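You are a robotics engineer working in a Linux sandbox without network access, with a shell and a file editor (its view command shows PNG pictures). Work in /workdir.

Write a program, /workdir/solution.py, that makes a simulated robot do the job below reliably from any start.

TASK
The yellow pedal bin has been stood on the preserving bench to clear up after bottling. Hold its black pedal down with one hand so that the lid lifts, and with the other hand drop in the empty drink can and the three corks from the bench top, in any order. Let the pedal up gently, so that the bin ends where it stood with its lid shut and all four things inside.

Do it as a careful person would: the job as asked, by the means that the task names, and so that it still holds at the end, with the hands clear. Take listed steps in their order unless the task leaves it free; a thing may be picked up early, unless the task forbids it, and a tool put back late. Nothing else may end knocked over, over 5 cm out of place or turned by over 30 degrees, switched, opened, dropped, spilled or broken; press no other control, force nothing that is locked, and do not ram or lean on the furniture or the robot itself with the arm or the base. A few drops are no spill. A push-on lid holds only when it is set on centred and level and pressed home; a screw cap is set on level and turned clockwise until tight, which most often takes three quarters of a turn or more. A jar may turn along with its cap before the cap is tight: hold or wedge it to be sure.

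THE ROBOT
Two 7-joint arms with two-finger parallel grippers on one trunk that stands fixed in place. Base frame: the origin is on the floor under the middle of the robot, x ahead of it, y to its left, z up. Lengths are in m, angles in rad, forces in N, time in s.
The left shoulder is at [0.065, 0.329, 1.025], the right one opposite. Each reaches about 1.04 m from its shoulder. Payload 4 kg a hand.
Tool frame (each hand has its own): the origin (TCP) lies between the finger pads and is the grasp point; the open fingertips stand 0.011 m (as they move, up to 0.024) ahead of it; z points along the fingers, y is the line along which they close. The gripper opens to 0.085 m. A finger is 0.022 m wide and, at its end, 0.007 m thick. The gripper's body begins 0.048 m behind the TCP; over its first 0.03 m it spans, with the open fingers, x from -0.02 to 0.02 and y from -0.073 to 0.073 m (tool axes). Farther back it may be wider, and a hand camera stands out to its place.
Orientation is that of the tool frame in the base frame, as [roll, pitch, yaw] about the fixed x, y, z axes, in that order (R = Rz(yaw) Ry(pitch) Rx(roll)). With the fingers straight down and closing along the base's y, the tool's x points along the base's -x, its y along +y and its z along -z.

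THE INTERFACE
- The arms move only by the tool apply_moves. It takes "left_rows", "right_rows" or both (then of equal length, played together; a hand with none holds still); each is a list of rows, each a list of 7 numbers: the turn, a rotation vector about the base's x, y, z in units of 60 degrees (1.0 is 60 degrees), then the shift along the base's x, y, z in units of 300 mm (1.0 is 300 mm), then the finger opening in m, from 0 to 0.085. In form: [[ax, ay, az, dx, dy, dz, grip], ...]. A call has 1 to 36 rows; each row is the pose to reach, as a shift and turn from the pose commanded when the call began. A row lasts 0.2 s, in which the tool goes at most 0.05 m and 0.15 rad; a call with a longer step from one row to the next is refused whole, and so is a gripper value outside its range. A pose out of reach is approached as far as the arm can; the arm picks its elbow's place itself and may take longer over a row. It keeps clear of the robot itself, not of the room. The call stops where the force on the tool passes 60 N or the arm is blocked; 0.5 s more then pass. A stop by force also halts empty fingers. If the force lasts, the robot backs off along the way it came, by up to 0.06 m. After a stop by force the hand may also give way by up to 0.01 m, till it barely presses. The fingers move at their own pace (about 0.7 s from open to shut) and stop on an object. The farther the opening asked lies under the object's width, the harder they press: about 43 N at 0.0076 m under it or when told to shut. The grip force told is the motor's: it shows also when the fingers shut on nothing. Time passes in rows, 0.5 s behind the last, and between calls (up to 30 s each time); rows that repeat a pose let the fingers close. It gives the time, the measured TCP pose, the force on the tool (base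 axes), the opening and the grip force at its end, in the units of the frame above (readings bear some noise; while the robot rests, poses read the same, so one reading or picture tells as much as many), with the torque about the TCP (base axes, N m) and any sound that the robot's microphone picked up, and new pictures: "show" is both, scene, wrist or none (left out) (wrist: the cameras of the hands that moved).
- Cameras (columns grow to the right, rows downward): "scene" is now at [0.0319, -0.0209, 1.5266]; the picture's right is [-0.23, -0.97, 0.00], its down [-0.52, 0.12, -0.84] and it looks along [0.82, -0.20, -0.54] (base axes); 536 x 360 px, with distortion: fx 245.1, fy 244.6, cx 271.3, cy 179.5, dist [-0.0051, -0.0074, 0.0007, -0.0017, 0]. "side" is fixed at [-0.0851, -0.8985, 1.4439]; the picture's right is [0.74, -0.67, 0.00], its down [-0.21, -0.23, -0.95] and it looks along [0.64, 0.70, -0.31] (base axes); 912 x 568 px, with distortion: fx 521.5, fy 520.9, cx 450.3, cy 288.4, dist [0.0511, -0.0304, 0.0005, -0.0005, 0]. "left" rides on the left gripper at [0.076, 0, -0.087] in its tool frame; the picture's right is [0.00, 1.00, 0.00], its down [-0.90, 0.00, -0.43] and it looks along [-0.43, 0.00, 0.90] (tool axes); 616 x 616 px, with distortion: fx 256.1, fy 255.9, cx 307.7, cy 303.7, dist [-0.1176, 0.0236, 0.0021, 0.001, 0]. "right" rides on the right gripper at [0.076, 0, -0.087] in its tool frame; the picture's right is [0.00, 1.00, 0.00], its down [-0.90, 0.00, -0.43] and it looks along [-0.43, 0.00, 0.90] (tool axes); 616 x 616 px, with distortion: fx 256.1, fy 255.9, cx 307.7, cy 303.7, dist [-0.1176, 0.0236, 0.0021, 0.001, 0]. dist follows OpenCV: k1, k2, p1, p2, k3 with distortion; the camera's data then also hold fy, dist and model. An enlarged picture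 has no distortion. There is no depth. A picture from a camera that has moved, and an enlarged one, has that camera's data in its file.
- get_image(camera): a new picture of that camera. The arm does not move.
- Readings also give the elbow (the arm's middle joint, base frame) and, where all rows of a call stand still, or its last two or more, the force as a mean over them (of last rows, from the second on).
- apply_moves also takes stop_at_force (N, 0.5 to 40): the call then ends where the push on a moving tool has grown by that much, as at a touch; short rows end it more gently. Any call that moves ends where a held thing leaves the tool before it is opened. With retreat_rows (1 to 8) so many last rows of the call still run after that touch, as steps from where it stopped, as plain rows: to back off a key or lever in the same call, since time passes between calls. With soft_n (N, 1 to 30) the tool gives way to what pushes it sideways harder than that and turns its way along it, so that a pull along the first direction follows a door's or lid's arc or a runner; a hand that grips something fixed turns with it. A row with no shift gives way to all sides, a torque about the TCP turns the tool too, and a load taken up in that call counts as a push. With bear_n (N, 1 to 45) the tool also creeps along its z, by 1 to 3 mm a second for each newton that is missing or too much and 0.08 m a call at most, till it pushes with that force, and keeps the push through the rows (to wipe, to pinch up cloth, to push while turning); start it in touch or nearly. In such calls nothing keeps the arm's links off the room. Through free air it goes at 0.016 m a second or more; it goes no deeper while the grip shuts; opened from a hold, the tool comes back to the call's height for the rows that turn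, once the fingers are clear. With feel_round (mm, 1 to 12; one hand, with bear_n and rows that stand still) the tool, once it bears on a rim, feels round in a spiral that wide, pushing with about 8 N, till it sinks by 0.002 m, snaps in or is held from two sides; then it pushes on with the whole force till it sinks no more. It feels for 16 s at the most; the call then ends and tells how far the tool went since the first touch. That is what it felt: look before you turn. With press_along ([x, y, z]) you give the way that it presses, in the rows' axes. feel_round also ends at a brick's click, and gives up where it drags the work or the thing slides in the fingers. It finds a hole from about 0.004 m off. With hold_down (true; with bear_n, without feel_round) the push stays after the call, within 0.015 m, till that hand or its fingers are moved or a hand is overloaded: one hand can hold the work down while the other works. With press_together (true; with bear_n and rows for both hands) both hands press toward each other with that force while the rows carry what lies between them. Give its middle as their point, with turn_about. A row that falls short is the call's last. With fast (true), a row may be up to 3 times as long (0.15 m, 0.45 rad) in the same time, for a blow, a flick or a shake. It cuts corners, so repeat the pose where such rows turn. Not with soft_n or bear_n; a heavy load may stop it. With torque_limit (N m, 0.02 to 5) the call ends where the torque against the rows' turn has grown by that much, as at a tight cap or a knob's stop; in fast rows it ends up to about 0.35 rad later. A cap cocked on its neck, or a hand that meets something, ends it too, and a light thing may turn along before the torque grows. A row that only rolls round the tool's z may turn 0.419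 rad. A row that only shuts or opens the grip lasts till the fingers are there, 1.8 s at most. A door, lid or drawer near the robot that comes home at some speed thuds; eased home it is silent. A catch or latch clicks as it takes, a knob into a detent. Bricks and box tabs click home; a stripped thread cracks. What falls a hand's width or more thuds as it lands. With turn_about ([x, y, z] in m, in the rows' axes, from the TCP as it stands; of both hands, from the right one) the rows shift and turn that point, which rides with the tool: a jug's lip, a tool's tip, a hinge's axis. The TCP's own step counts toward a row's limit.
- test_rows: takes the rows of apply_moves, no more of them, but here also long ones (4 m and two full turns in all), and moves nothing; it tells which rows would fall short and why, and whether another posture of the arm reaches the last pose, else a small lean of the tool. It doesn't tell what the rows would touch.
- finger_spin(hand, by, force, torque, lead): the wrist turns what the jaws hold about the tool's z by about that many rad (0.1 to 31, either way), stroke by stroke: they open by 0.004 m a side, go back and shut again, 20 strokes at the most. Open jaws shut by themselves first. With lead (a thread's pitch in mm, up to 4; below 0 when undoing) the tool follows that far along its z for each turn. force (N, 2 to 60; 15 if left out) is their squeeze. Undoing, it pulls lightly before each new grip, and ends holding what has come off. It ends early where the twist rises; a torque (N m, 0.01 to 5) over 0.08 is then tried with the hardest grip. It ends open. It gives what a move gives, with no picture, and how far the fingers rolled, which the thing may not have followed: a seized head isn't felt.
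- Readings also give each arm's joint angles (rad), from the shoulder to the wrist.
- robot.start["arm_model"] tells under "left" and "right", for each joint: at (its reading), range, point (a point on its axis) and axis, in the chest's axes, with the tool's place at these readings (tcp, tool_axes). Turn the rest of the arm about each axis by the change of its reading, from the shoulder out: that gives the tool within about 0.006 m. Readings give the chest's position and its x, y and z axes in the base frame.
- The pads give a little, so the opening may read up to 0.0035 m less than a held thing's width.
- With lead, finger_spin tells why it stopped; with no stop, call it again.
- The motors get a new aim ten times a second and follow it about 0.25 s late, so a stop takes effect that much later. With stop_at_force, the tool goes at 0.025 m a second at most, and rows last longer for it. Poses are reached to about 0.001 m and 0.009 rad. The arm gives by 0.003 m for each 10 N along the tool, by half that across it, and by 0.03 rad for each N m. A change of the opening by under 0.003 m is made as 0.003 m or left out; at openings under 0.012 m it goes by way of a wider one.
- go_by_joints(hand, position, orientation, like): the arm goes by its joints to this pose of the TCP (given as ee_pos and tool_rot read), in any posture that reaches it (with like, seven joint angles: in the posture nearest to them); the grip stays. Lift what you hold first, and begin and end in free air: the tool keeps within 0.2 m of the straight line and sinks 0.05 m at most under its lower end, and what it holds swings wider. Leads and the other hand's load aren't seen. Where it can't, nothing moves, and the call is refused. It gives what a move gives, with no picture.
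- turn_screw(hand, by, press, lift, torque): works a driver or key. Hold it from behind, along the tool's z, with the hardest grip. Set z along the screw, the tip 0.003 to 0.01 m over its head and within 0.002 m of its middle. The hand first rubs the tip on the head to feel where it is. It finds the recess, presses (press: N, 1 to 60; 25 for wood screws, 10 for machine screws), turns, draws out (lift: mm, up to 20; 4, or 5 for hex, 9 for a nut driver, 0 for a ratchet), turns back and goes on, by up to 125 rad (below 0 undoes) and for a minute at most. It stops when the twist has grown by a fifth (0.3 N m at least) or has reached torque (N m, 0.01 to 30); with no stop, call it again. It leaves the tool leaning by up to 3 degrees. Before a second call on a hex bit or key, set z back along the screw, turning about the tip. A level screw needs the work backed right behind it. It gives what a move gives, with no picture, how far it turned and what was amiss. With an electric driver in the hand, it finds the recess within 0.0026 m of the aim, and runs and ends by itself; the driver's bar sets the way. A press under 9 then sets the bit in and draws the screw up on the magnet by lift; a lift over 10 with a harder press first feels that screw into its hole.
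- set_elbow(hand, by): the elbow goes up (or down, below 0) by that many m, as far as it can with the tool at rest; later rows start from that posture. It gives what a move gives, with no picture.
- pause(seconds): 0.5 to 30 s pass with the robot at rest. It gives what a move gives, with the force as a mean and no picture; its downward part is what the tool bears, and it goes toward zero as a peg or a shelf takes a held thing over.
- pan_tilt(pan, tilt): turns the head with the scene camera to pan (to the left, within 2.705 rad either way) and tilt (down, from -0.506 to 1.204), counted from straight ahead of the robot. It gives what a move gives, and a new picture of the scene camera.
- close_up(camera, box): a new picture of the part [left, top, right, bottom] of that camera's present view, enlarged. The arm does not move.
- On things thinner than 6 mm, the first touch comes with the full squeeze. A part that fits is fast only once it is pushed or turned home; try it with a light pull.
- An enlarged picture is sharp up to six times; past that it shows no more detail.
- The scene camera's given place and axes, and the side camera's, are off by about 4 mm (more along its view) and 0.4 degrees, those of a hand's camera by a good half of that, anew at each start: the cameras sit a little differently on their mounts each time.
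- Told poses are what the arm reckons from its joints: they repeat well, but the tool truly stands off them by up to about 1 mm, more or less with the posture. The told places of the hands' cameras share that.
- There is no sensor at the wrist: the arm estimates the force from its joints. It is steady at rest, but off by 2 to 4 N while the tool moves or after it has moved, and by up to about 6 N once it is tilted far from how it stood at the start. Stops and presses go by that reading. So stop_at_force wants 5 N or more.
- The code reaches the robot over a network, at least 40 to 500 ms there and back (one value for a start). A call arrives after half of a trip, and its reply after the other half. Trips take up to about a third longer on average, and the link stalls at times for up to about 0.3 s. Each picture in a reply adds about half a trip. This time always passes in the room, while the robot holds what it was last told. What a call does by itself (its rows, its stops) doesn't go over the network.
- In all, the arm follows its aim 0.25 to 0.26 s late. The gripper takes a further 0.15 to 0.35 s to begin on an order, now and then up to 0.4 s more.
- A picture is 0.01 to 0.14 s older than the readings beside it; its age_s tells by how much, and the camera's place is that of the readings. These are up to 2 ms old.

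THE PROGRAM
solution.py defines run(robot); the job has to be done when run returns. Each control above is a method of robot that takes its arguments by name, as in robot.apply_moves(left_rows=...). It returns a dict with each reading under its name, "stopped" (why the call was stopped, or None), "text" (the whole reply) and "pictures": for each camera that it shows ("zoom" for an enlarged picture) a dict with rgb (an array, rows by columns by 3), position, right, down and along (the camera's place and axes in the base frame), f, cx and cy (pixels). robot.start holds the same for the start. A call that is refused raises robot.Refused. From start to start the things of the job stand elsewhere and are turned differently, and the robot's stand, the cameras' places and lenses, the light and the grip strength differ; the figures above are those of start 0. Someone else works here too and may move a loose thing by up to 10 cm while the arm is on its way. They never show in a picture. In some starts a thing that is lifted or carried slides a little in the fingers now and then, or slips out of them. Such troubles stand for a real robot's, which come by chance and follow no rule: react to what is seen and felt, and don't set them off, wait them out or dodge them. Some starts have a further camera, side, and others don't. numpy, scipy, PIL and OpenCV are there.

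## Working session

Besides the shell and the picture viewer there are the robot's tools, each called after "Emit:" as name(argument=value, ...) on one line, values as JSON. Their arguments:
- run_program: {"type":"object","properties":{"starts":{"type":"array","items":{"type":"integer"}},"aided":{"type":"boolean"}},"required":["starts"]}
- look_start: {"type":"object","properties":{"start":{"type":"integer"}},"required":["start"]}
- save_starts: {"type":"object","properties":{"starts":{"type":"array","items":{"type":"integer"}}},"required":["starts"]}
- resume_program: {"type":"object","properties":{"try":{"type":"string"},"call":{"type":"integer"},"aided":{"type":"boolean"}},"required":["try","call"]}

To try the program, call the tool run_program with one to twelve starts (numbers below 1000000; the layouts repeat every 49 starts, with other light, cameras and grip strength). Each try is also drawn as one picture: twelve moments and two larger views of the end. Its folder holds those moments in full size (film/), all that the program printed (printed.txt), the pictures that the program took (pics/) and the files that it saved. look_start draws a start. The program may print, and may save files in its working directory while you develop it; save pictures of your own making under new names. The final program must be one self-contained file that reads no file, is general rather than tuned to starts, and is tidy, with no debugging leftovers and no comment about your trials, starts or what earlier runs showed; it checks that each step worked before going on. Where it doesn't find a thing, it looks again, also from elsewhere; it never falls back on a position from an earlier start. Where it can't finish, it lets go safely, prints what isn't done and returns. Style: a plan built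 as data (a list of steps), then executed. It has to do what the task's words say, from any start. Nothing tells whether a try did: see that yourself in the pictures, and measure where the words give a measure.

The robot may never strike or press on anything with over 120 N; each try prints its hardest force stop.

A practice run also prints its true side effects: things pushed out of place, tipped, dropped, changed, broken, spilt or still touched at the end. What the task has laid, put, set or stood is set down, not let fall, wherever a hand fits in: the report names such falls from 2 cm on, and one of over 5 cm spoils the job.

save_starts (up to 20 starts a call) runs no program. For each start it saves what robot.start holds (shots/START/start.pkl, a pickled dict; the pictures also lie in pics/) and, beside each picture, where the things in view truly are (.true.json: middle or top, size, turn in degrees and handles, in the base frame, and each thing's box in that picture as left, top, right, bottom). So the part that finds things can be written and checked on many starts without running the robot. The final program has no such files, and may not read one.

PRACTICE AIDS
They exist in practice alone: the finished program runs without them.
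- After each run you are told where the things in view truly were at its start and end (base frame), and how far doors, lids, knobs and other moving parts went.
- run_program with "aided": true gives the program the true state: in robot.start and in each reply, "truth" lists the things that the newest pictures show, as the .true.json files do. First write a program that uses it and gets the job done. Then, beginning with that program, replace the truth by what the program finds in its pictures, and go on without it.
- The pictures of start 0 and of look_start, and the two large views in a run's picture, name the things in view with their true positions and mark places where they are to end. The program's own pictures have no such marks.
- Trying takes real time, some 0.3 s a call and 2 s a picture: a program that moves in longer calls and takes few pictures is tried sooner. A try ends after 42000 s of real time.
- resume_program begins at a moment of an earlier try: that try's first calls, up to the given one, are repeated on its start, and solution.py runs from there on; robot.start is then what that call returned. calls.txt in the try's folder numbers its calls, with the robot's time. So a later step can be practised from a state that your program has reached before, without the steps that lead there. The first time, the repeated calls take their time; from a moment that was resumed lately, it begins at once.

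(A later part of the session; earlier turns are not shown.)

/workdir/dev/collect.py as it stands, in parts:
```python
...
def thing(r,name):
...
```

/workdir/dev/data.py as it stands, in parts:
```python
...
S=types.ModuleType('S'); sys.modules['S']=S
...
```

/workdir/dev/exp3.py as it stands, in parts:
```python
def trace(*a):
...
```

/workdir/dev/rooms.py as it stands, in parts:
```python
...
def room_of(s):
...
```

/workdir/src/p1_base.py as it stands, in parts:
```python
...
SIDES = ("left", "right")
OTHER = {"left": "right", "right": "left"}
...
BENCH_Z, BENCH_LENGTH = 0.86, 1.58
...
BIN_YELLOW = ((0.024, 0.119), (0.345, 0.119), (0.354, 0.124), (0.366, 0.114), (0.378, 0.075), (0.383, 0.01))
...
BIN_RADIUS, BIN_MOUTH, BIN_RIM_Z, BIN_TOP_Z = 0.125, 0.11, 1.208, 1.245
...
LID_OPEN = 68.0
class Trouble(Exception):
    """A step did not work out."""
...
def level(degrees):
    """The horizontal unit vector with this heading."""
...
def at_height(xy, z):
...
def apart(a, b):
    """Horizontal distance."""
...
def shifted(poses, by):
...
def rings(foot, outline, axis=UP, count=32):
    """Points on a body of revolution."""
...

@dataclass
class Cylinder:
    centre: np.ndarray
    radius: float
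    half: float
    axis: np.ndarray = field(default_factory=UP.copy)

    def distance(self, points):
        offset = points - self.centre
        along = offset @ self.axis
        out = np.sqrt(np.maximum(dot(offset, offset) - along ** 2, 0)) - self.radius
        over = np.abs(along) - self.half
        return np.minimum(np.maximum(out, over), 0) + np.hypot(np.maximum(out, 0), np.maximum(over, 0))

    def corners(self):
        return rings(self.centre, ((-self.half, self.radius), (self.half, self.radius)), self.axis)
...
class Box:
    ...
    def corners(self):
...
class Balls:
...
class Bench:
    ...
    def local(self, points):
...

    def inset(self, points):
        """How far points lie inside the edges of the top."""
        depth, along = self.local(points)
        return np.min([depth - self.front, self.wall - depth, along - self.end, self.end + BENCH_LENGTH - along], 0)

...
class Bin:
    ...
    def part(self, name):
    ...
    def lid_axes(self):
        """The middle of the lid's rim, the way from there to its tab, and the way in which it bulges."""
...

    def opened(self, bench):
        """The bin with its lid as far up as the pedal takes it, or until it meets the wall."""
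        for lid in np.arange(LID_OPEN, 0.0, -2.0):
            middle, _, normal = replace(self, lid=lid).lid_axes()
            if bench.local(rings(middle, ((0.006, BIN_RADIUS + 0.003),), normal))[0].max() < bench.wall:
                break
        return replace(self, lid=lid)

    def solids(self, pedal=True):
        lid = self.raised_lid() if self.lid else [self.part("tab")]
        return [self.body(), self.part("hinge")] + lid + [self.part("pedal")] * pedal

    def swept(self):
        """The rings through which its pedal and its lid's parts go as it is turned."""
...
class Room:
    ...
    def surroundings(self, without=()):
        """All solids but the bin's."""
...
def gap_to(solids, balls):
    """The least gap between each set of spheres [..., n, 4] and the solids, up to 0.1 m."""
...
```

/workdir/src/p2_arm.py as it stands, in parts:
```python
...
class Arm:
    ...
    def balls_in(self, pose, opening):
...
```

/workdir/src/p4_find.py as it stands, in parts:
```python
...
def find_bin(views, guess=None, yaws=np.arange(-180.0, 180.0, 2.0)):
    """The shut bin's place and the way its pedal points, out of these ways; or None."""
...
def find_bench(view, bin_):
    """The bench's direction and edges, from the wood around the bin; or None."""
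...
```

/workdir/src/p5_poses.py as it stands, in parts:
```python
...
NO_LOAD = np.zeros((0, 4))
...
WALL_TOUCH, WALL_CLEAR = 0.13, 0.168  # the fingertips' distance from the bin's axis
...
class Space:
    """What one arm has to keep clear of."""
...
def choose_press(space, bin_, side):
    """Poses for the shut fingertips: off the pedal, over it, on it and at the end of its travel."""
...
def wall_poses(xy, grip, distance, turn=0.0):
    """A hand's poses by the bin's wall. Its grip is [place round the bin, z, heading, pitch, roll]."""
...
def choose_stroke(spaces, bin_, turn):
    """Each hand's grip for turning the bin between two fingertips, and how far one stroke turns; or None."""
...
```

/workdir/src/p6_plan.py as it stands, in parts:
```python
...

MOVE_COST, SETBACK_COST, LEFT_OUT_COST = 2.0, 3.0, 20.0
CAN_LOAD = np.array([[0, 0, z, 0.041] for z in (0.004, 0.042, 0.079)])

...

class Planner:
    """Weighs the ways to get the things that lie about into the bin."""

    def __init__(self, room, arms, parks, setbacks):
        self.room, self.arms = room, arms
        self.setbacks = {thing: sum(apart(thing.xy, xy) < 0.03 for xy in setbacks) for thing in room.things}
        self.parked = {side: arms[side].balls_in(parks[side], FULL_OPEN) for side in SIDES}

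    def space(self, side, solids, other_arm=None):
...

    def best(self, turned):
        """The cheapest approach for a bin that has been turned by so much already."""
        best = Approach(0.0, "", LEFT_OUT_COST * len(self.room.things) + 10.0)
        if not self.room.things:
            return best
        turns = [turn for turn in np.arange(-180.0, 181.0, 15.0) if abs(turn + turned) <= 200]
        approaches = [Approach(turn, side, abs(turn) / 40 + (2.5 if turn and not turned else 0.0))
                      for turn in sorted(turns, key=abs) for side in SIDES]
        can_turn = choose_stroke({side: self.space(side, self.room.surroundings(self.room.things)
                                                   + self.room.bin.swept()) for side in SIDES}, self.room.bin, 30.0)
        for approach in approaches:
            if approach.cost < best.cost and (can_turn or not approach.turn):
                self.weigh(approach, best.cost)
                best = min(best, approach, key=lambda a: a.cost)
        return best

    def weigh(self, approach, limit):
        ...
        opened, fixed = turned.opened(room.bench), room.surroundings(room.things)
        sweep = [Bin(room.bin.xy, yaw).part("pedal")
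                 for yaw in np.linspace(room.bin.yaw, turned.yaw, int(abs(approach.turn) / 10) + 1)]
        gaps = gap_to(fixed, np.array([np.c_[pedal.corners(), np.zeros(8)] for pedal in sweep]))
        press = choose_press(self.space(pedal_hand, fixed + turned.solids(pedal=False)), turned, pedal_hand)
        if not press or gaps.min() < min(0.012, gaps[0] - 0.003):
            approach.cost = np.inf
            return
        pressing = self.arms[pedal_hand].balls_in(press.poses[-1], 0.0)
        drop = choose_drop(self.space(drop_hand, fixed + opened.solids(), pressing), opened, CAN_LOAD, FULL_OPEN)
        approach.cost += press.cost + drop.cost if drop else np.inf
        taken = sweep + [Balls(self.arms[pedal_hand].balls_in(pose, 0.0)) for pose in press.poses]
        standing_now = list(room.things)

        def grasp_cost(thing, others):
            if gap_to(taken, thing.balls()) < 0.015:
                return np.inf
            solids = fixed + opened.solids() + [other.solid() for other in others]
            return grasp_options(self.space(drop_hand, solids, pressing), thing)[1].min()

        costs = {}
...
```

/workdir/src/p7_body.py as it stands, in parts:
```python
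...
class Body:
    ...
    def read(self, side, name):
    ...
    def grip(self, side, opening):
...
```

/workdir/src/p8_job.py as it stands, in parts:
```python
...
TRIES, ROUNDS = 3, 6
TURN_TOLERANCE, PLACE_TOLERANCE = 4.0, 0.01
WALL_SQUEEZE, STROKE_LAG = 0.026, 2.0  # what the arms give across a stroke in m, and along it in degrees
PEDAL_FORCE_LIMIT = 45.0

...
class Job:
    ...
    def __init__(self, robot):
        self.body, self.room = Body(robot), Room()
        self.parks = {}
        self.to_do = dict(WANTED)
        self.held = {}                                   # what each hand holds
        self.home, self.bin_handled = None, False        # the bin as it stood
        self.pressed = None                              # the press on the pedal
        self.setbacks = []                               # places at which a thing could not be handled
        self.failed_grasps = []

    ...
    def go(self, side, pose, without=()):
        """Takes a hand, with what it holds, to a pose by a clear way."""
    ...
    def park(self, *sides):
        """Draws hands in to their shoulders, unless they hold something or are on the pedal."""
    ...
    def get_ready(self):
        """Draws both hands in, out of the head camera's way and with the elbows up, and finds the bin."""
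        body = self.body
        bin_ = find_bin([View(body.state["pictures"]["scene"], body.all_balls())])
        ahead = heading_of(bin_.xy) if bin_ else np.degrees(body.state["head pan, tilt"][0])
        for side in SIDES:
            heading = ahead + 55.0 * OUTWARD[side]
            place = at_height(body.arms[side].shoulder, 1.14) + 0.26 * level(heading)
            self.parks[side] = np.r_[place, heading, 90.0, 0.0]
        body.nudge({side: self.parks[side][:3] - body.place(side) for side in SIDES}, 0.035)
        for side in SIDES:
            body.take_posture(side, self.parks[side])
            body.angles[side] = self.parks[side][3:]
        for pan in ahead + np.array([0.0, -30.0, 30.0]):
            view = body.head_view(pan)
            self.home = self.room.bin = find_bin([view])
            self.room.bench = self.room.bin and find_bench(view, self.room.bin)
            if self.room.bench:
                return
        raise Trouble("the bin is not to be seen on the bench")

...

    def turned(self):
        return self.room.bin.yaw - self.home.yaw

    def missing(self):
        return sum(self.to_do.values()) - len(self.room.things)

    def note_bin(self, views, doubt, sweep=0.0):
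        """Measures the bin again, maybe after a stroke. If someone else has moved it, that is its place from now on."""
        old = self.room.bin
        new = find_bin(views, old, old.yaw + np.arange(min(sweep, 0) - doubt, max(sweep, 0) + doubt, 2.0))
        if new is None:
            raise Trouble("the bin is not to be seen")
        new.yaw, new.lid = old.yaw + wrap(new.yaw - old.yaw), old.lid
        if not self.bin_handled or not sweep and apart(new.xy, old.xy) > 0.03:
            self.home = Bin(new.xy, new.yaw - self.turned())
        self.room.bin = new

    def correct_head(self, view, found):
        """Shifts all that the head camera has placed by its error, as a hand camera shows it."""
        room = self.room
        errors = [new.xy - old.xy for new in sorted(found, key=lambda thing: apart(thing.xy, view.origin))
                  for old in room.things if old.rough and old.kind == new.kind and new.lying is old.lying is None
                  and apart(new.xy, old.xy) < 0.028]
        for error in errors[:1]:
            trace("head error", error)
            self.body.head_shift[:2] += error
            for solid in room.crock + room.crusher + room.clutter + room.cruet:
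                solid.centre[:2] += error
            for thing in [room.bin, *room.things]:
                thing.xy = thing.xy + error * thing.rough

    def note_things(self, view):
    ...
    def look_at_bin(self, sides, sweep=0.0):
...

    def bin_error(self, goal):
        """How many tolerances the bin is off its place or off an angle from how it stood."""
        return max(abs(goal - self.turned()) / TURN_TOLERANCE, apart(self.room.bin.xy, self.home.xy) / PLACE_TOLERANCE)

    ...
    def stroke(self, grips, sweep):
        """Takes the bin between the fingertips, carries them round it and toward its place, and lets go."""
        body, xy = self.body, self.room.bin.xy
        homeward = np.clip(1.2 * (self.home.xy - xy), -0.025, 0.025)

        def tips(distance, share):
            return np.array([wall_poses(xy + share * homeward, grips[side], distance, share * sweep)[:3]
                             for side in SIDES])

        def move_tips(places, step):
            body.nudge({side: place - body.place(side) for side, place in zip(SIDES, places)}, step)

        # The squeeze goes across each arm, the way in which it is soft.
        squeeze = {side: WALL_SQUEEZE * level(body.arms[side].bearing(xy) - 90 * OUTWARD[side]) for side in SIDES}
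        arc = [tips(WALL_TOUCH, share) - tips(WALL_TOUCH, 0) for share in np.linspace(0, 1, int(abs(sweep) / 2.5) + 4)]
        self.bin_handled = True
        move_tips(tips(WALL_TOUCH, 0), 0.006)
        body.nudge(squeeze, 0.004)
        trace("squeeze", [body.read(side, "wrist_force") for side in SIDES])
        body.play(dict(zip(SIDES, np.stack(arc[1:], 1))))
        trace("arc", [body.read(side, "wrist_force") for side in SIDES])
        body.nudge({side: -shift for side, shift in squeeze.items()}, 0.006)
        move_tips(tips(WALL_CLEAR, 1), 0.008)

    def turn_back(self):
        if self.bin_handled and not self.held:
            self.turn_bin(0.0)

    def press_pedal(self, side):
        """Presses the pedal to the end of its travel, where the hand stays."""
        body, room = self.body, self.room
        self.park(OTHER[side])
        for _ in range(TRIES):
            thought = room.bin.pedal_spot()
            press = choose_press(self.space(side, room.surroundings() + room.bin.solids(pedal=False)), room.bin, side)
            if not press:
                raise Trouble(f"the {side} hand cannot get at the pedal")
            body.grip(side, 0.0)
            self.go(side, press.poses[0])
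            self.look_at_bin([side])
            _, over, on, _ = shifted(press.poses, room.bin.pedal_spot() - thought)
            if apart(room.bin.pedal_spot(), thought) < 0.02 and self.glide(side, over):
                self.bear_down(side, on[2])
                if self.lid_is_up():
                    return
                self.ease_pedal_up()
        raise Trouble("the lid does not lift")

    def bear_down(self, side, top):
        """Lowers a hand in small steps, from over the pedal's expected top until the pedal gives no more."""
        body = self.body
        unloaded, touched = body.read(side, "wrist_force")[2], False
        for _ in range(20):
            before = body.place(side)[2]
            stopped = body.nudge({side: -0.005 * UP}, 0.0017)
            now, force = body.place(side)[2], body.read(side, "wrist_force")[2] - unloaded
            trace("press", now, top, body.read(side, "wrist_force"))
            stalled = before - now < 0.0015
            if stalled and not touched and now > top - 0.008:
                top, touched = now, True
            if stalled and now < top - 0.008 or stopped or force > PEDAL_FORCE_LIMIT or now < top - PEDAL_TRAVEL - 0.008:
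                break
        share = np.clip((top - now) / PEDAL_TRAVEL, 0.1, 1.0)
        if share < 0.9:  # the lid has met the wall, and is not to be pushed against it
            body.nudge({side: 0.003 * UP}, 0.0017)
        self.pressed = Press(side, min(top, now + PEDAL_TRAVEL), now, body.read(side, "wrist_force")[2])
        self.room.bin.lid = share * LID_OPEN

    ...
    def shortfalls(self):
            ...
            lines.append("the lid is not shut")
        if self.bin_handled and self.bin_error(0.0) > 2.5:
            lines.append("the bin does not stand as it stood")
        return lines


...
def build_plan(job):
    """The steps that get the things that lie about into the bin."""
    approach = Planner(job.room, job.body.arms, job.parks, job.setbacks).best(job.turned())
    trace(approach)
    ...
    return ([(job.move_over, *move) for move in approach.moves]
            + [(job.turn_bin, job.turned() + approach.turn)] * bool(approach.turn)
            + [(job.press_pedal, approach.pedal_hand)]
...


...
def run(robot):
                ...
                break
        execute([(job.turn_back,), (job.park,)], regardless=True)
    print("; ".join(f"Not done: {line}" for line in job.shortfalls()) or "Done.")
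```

```bash
cd /workdir; python3 - <<'E'
p='src/p1_base.py'; s=open(p).read()
old=s[s.index("    def opened(self, bench):"):s.index("    def solids(self, pedal=True):")]
new='''    def room_for_lid(self, bench):
        """How far from the wall the lid stays when it is right up."""
        middle, _, normal = replace(self, lid=LID_OPEN).lid_axes()
        dome = rings(middle - (BIN_RIM_Z - BENCH_Z) * normal, BIN_YELLOW[2:], normal)
        return bench.wall - bench.local(dome)[0].max()

'''
s=s.replace(old,new)
s=s.replace('''    def inset(self, points):
        """How far points''','''    def shifted(self, by):
        depth, along = self.local(at_height(by, 0.0))
        return Bench(self.heading, self.front + depth, self.wall + depth, self.end + along)

    def inset(self, points):
        """How far points''')
open(p,'w').write(s)

p='src/p6_plan.py'; s=open(p).read()
old=s[s.index("@dataclass\nclass Approach"):s.index("class Planner")]
new='''@dataclass
class Approach:
    """One way to do the job: how the bin is turned and shifted, which hand presses, and what the other drops in."""
    turn: float = 0.0
    shift: np.ndarray = field(default_factory=lambda: np.zeros(2))
    pedal_hand: str = ""
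    cost: float = 0.0
    moves: list = field(default_factory=list)  # what is moved over first: hand, thing, new place
    things: list = field(default_factory=list)

    def moves_bin(self):
        return bool(self.turn or self.shift.any())


'''
s=s.replace(old,new)
old=s[s.index("    def best(self, turned):"):s.index("        pressing = self.arms[pedal_hand]")]
new='''    def best(self, turned, first_handling):
        """The cheapest approach for a bin that has been turned by so much already."""
        room = self.room
        best = Approach(cost=LEFT_OUT_COST * len(room.things) + 10.0)
        if not room.things:
            return best
        solids = room.surroundings(room.things) + room.bin.swept()
        movable = choose_stroke({side: self.space(side, solids) for side in SIDES}, room.bin, 30.0)
        turns = [turn for turn in np.arange(-180.0, 181.0, 15.0) if abs(turn + turned) <= 200] if movable else [0.0]
        for turn, side in itertools.product(sorted(turns, key=abs), SIDES):
            spare = replace(room.bin, yaw=room.bin.yaw + turn).room_for_lid(room.bench)
            pull = max(LID_MARGIN - spare, 0.0) if movable and (turn or spare < 0) else 0.0
            approach = Approach(turn, -pull * level(room.bench.heading)[:2], side, abs(turn) / 40 + 10 * pull)
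            approach.cost += HANDLING_COST * (first_handling and approach.moves_bin())
            if approach.cost < best.cost:
                self.weigh(approach, best.cost)
                best = min(best, approach, key=lambda a: a.cost)
        return best

    def weigh(self, approach, limit):
        """Works out an approach's moves and its cost, as long as that stays under the limit."""
        room, pedal_hand, drop_hand = self.room, approach.pedal_hand, OTHER[approach.pedal_hand]
        stages = [Bin(room.bin.xy + share * approach.shift, room.bin.yaw + share * approach.turn)
                  for share in np.linspace(0, 1, int(abs(approach.turn) / 10) + 2)]
        turned, opened, fixed = stages[-1], replace(stages[-1], lid=LID_OPEN), room.surroundings(room.things)
        edges = np.array([np.r_[stage.part("pedal").corners(), stage.body().corners()] for stage in stages])
        gaps = gap_to(fixed, np.pad(edges, ((0, 0), (0, 0), (0, 1)))[..., None, :])
        press = choose_press(self.space(pedal_hand, fixed + turned.solids(pedal=False)), turned, pedal_hand)
        if not press or (gaps < np.minimum(0.012, gaps[0] - 0.003)).any():
            approach.cost = np.inf
            return
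'''
s=s.replace(old,new)
s=s.replace('''        taken = sweep + [Balls(self.arms[pedal_hand].balls_in(pose, 0.0)) for pose in press.poses]
''','''        taken = [turned.body()] + [stage.part("pedal") for stage in stages]
        taken += [Balls(self.arms[pedal_hand].balls_in(pose, 0.0)) for pose in press.poses]
''')
s=s.replace("MOVE_COST, SETBACK_COST, LEFT_OUT_COST = 2.0, 3.0, 20.0\n","MOVE_COST, HANDLING_COST, SETBACK_COST, LEFT_OUT_COST = 2.0, 2.5, 3.0, 20.0\nLID_MARGIN = 0.015  # from the wall, where the bin is moved\n")
open(p,'w').write(s)

p='src/p8_job.py'; s=open(p).read()
s=s.replace('''        self.home, self.bin_handled = None, False        # the bin as it stood
''','''        self.home = None                                 # the bin as it stood
        self.touches = []                                # what has been done to it
        self.touches_seen = 0                            # how many of them its last measure takes in
''')
old=s[s.index("    def turned(self):"):s.index("    def missing(self):")]
new='''    def turned(self):
        return self.room.bin.yaw - self.home.yaw

    def displaced(self):
        return self.room.bin.xy - self.home.xy

'''
s=s.replace(old,new)
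old=s[s.index("        if not self.bin_handled or not sweep"):s.index("    def correct_head(")]
new='''        if not self.touches or self.touches_seen == len(self.touches) and apart(new.xy, old.xy) > 0.03:
            self.home = replace(new, xy=new.xy - self.displaced(), yaw=new.yaw - self.turned())
        self.room.bin, self.touches_seen = new, len(self.touches)

'''
s=s.replace(old,new)
s=s.replace('''            for thing in [room.bin, *room.things]:
                thing.xy = thing.xy + error * thing.rough
''','''            for thing in [room.bin, self.home, *room.things]:
                thing.xy = thing.xy + error * thing.rough
            room.bench = room.bench.shifted(error)
''')
old=s[s.index("    def bin_error(self, goal):"):s.index("        def tips(distance, share):")]
new='''    def bin_error(self, turn=0.0, shift=0.0):
        """By how many tolerances the bin misses being turned and shifted so far from how it stood."""
        return max(abs(turn - self.turned()) / TURN_TOLERANCE, np.linalg.norm(shift - self.displaced()) / PLACE_TOLERANCE)

    def move_bin(self, turn, shift):
        """Turns and shifts the bin, stroke by stroke between two fingertips, for as long as that gains something."""
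        body, room = self.body, self.room
        errors = [np.inf] * TRIES + [self.bin_error(turn, shift)]
        while 1 < errors[-1] and min(errors[-TRIES:]) < min(errors[:-TRIES]) - 0.3:
            to_go, thought = turn - self.turned(), room.bin.xy
            spaces = {side: Space(body.arms[side], room.surroundings() + room.bin.swept(), NO_LOAD) for side in SIDES}
            stroke = choose_stroke(spaces, room.bin, to_go + np.clip(to_go, -STROKE_LAG, STROKE_LAG))
            if not stroke:
                break
            grips, sweep = stroke
            for side in SIDES:
                body.grip(side, 0.0)
                self.go(side, wall_poses(room.bin.xy, grips[side], WALL_CLEAR))
            if room.bin.rough:
                self.look_at_bin(SIDES)
            if apart(room.bin.xy, thought) < 0.02 and self.bin_error(turn, shift) > 1:
                self.stroke(grips, sweep, np.clip(1.2 * (shift - self.displaced()), -0.025, 0.025))
                self.look_at_bin(SIDES, sweep)
            errors.append(self.bin_error(turn, shift))
            trace("stroke", round(sweep), [g.round(2).tolist() for g in grips.values()], "turned", round(self.turned(), 1), "off", self.displaced())
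        self.park()
        if errors[-1] > NOTICEABLE:
            raise Trouble("the bin could not be moved")

    def stroke(self, grips, sweep, shift):
        """Takes the bin between the fingertips, carries them round it and along a shift, and lets go."""
        body, xy = self.body, self.room.bin.xy

'''
s=s.replace(old,new)
s=s.replace("wall_poses(xy + share * homeward,","wall_poses(xy + share * shift,")
s=s.replace('''        arc = [tips(WALL_TOUCH, share) - tips(WALL_TOUCH, 0) for share in np.linspace(0, 1, int(abs(sweep) / 2.5) + 4)]
        self.bin_handled = True
''','''        arc = [tips(WALL_TOUCH, share) - tips(WALL_TOUCH, 0) for share in np.linspace(0, 1, int(abs(sweep) / 2.5) + 6)]
        self.touches.append("stroke")
''')
old=s[s.index("    def turn_back(self):"):s.index("    def press_pedal(")]
new='''    def restore_bin(self):
        """Puts the bin back as it stood, if it has been moved on purpose or by a press on its pedal."""
        if not self.held and ("stroke" in self.touches or self.bin_error() > NOTICEABLE):
            self.move_bin(0.0, np.zeros(2))

'''
s=s.replace(old,new)
s=s.replace('''        unloaded, touched = body.read(side, "wrist_force")[2], False
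''','''        unloaded, touched = body.read(side, "wrist_force")[2], False
        self.touches.append("press")
''')
s=s.replace("if self.bin_handled and self.bin_error(0.0) > 2.5:","if self.touches and self.bin_error() > NOTICEABLE:")
s=s.replace("TURN_TOLERANCE, PLACE_TOLERANCE = 4.0, 0.01\n","TURN_TOLERANCE, PLACE_TOLERANCE = 4.0, 0.01\nNOTICEABLE = 2.5  # tolerances\n")
s=s.replace(".best(job.turned())",'.best(job.turned(), "stroke" not in job.touches)')
s=s.replace("+ [(job.turn_bin, job.turned() + approach.turn)] * bool(approach.turn)","+ [(job.move_bin, job.turned() + approach.turn, job.displaced() + approach.shift)] * approach.moves_bin()")
s=s.replace("(job.turn_back,)","(job.restore_bin,)")
s=s.replace('''            self.home = self.room.bin = find_bin([view])
            self.room.bench = self.room.bin and find_bench(view, self.room.bin)
            if self.room.bench:
                return''','''            self.room.bin = find_bin([view])
            self.room.bench = self.room.bin and find_bench(view, self.room.bin)
            if self.room.bench:
                self.home = replace(self.room.bin)
                return''')
open(p,'w').write(s)
E
grep -n "bin_handled\|turn_bin" src/*.py; cd dev; cat > t_plan.py <<'E'
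from rooms import *
for s in eval(sys.argv[1]):
    room,arms,parks=room_of(s); t0=time.time(); pl=S.Planner(room,arms,parks,[])
    a=pl.best(0.,True)
    print(s,room.bin.xy.round(2),round(room.bin.yaw),'spare %.3f'%room.bin.room_for_lid(room.bench),'turn',a.turn,'shift',a.shift,a.pedal_hand,round(a.cost,1),len(a.things),[(h[0],t.kind,t.xy.round(2).tolist(),p.round(2).tolist()) for h,t,p in a.moves],round(time.time()-t0),flush=True)
E
(python3 t_plan.py "range(0,49,2)" > /tmp/a.txt &  python3 t_plan.py "range(1,49,2)" > /tmp/b.txt; wait); sort -n /tmp/a.txt /tmp/b.txt
```

```text
0 [0.81 0.07] 131 spare 0.088 turn 0.0 shift [-0. -0.] left 1.2 4 [] 1
1 [0.54 0.41] 61 spare 0.406 turn 135.0 shift [-0. -0.] right 10.2 4 [] 15
2 [ 0.82 -0.11] -165 spare 0.090 turn 0.0 shift [-0. -0.] right 3.8 4 [('r', 'can', [0.5, -0.31], [0.56, 0.05])] 9
3 [0.87 0.11] 62 spare 0.111 turn 30.0 shift [-0. -0.] left 5.2 4 [] 2
4 [0.86 0.16] -10 spare 0.222 turn -60.0 shift [-0. -0.] right 6.2 4 [] 2
5 [ 0.81 -0.15] -101 spare 0.102 turn 0.0 shift [-0. -0.] right 1.3 4 [] 1
6 [0.73 0.18] -4 spare 0.408 turn -60.0 shift [-0. -0.] right 9.2 4 [('r', 'can', [0.61, -0.2], [0.57, -0.06])] 9
7 [0.9  0.05] -70 spare 0.066 turn 0.0 shift [-0. -0.] right 4.7 4 [('r', 'can', [0.55, -0.56], [0.64, -0.15])] 2
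8 [0.89 0.  ] 115 spare 0.057 turn 0.0 shift [-0. -0.] left 1.9 4 [] 1
9 [0.86 0.04] 25 spare 0.200 turn 75.0 shift [-0. -0.] left 8.6 4 [('l', 'cork', [0.6, 0.4], [0.56, 0.08])] 7
10 [ 0.82 -0.09] -158 spare 0.137 turn 0.0 shift [-0. -0.] right 7.3 4 [('l', 'cork', [0.58, -0.14], [0.73, 0.19]), ('r', 'can', [0.65, -0.32], [0.57, 0.07])] 12
11 [0.91 0.08] -139 spare -0.015 turn 30.0 shift [-0.022 -0.   ] right 5.5 4 [] 9
12 [0.83 0.08] -166 spare 0.081 turn 0.0 shift [-0. -0.] right 3.7 4 [('l', 'can', [0.56, -0.06], [0.52, 0.08])] 6
13 [ 0.85 -0.13] -84 spare 0.137 turn 0.0 shift [-0. -0.] right 4.6 4 [('r', 'can', [0.59, -0.43], [0.57, -0.29])] 3
14 [0.88 0.05] -64 spare 0.098 turn 0.0 shift [-0. -0.] right 3.2 4 [] 1
15 [0.69 0.08] 160 spare 0.218 turn 0.0 shift [-0. -0.] right 5.2 4 [('l', 'cork', [0.48, 0.05], [0.68, 0.44])] 7
16 [ 0.91 -0.11] 94 spare 0.013 turn 0.0 shift [-0. -0.] left 3.5 4 [('l', 'cork', [0.75, 0.21], [0.64, 0.05])] 2
17 [ 0.7  -0.09] 77 spare 0.252 turn 0.0 shift [-0. -0.] left 6.1 4 [('l', 'cork', [0.74, 0.25], [0.56, -0.33])] 6
18 [ 0.82 -0.01] 66 spare 0.151 turn 0.0 shift [-0. -0.] left 5.7 4 [('l', 'cork', [0.65, 0.35], [0.6, 0.19])] 4
19 [ 0.7  -0.01] -88 spare 0.224 turn 0.0 shift [-0. -0.] right 7.8 4 [] 18
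20 [ 0.87 -0.06] 98 spare 0.096 turn 0.0 shift [-0. -0.] left 4.3 4 [('l', 'cork', [0.66, 0.26], [0.61, 0.06])] 3
21 [ 0.88 -0.03] -167 spare 0.078 turn 0.0 shift [-0. -0.] right 7.3 4 [('l', 'cork', [0.66, -0.13], [0.69, 0.29]), ('r', 'can', [0.54, -0.4], [0.57, -0.03])] 12
22 [0.8  0.51] -135 spare 0.041 turn 0.0 shift [-0. -0.] right 5.5 4 [('l', 'can', [0.58, 0.22], [0.49, 0.49])] 3
23 [ 0.92 -0.13] 161 spare -0.014 turn -45.0 shift [-0.035 -0.   ] left 5.1 4 [] 11
24 [ 0.82 -0.11] 96 spare 0.101 turn 0.0 shift [-0. -0.] left 1.9 4 [] 2
25 [0.87 0.02] -151 spare 0.026 turn 0.0 shift [-0. -0.] right 1.9 4 [] 5
26 [ 0.85 -0.03] -98 spare 0.070 turn 0.0 shift [-0. -0.] right 4.0 4 [('r', 'can', [0.53, -0.37], [0.6, -0.23])] 7
27 [0.88 0.  ] 51 spare 0.124 turn 60.0 shift [-0. -0.] left 7.3 4 [] 6
28 [0.82 0.02] 97 spare 0.149 turn 0.0 shift [-0. -0.] left 3.9 4 [] 2
29 [ 0.93 -0.06] 125 spare 0.019 turn 0.0 shift [-0. -0.] right 5.6 4 [('l', 'can', [0.65, -0.2], [0.73, 0.26])] 5
30 [ 0.92 -0.17] -131 spare 0.028 turn 0.0 shift [-0. -0.] right 3.8 4 [('r', 'can', [0.6, -0.47], [0.61, -0.29])] 6
31 [ 0.92 -0.05] 141 spare -0.020 turn -30.0 shift [-0.029 -0.   ] left 6.3 4 [] 6
32 [ 0.84 -0.13] -124 spare 0.103 turn 0.0 shift [-0. -0.] right 4.6 4 [('r', 'can', [0.65, -0.55], [0.57, -0.25])] 6
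33 [ 0.92 -0.2 ] 30 spare 0.177 turn 60.0 shift [-0. -0.] left 6.2 4 [] 2
34 [ 0.84 -0.1 ] -62 spare 0.136 turn 135.0 shift [-0. -0.] left 7.4 4 [] 8
35 [ 0.9  -0.07] 111 spare 0.003 turn 0.0 shift [-0. -0.] left 6.6 4 [('l', 'cork', [0.77, 0.12], [0.64, 0.05])] 5
36 [ 0.94 -0.19] -89 spare 0.032 turn -30.0 shift [-0.011 -0.   ] right 6.2 4 [] 3
37 [ 0.73 -0.1 ] 69 spare 0.231 turn 0.0 shift [-0. -0.] left 4.5 4 [('l', 'cork', [0.49, 0.47], [0.56, 0.14])] 3
38 [0.88 0.01] 145 spare 0.019 turn 0.0 shift [-0. -0.] left 1.3 4 [] 1
39 [ 0.9  -0.17] 138 spare -0.008 turn 90.0 shift [-0.023 -0.   ] right 8.4 4 [] 16
40 [ 0.92 -0.09] -101 spare -0.007 turn 0.0 shift [-0.022 -0.   ] right 4.5 4 [] 2
41 [0.89 0.05] 136 spare 0.007 turn 0.0 shift [-0. -0.] left 1.6 4 [] 1
42 [ 0.92 -0.08] -56 spare 0.075 turn -60.0 shift [-0.031 -0.   ] right 7.1 4 [] 5
43 [ 0.94 -0.14] -69 spare 0.076 turn -60.0 shift [-0.005 -0.   ] right 7.2 4 [] 3
44 [0.85 0.04] -85 spare 0.088 turn 0.0 shift [-0. -0.] right 2.3 4 [] 4
45 [ 0.7  -0.01] 2 spare 0.382 turn -90.0 shift [-0. -0.] right 6.9 4 [] 5
46 [0.95 0.04] 168 spare 0.008 turn 0.0 shift [-0. -0.] left 4.7 4 [('l', 'cork', [0.66, 0.28], [0.65, 0.0])] 5
47 [ 0.89 -0.1 ] -46 spare 0.126 turn -60.0 shift [-0. -0.] right 5.3 4 [] 2
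48 [ 0.85 -0.05] -99 spare 0.062 turn 0.0 shift [-0. -0.] right 3.8 4 [('r', 'can', [0.58, -0.52], [0.6, -0.21])] 4
```

```bash
cd /workdir; ls; wc -l src/*.py; cat build.sh; ls runs | tail -30
```

```text
__pycache__
build.sh
dev
dev_common.py
pics
runs
shots
solution.py
src
src_bak1
src_bak2
src_bak3
src_bak4
start0
starts.txt
view
  358 src/p1_base.py
  123 src/p2_arm.py
  214 src/p3_see.py
  218 src/p4_find.py
  235 src/p5_poses.py
  117 src/p6_plan.py
  112 src/p7_body.py
  566 src/p8_job.py
 1943 total
#!/bin/bash
# ./build.sh [dev]  -> solution.py (dev: with trace lines and the call recorder)
cd /workdir
if [ "$1" = dev ]; then cat src/p*.py dev/wrap.py > solution.py; else cat src/p*.py | grep -v '^ *trace(' > solution.py; fi
python3 -m py_compile solution.py && wc -l solution.py
019_start6
020_start33
020_start36
020_start43
021_start1
021_start33
021_start34
021_start36
021_start4
021_start42
021_start43
021_start47
022_start0
022_start19
022_start2
022_start22
022_start5
022_start7
023_start56
023_start57
023_start59
023_start60
023_start61
023_start62
023_start63
023_start64
023_start65
023_start66
023_start67
023_start69
```

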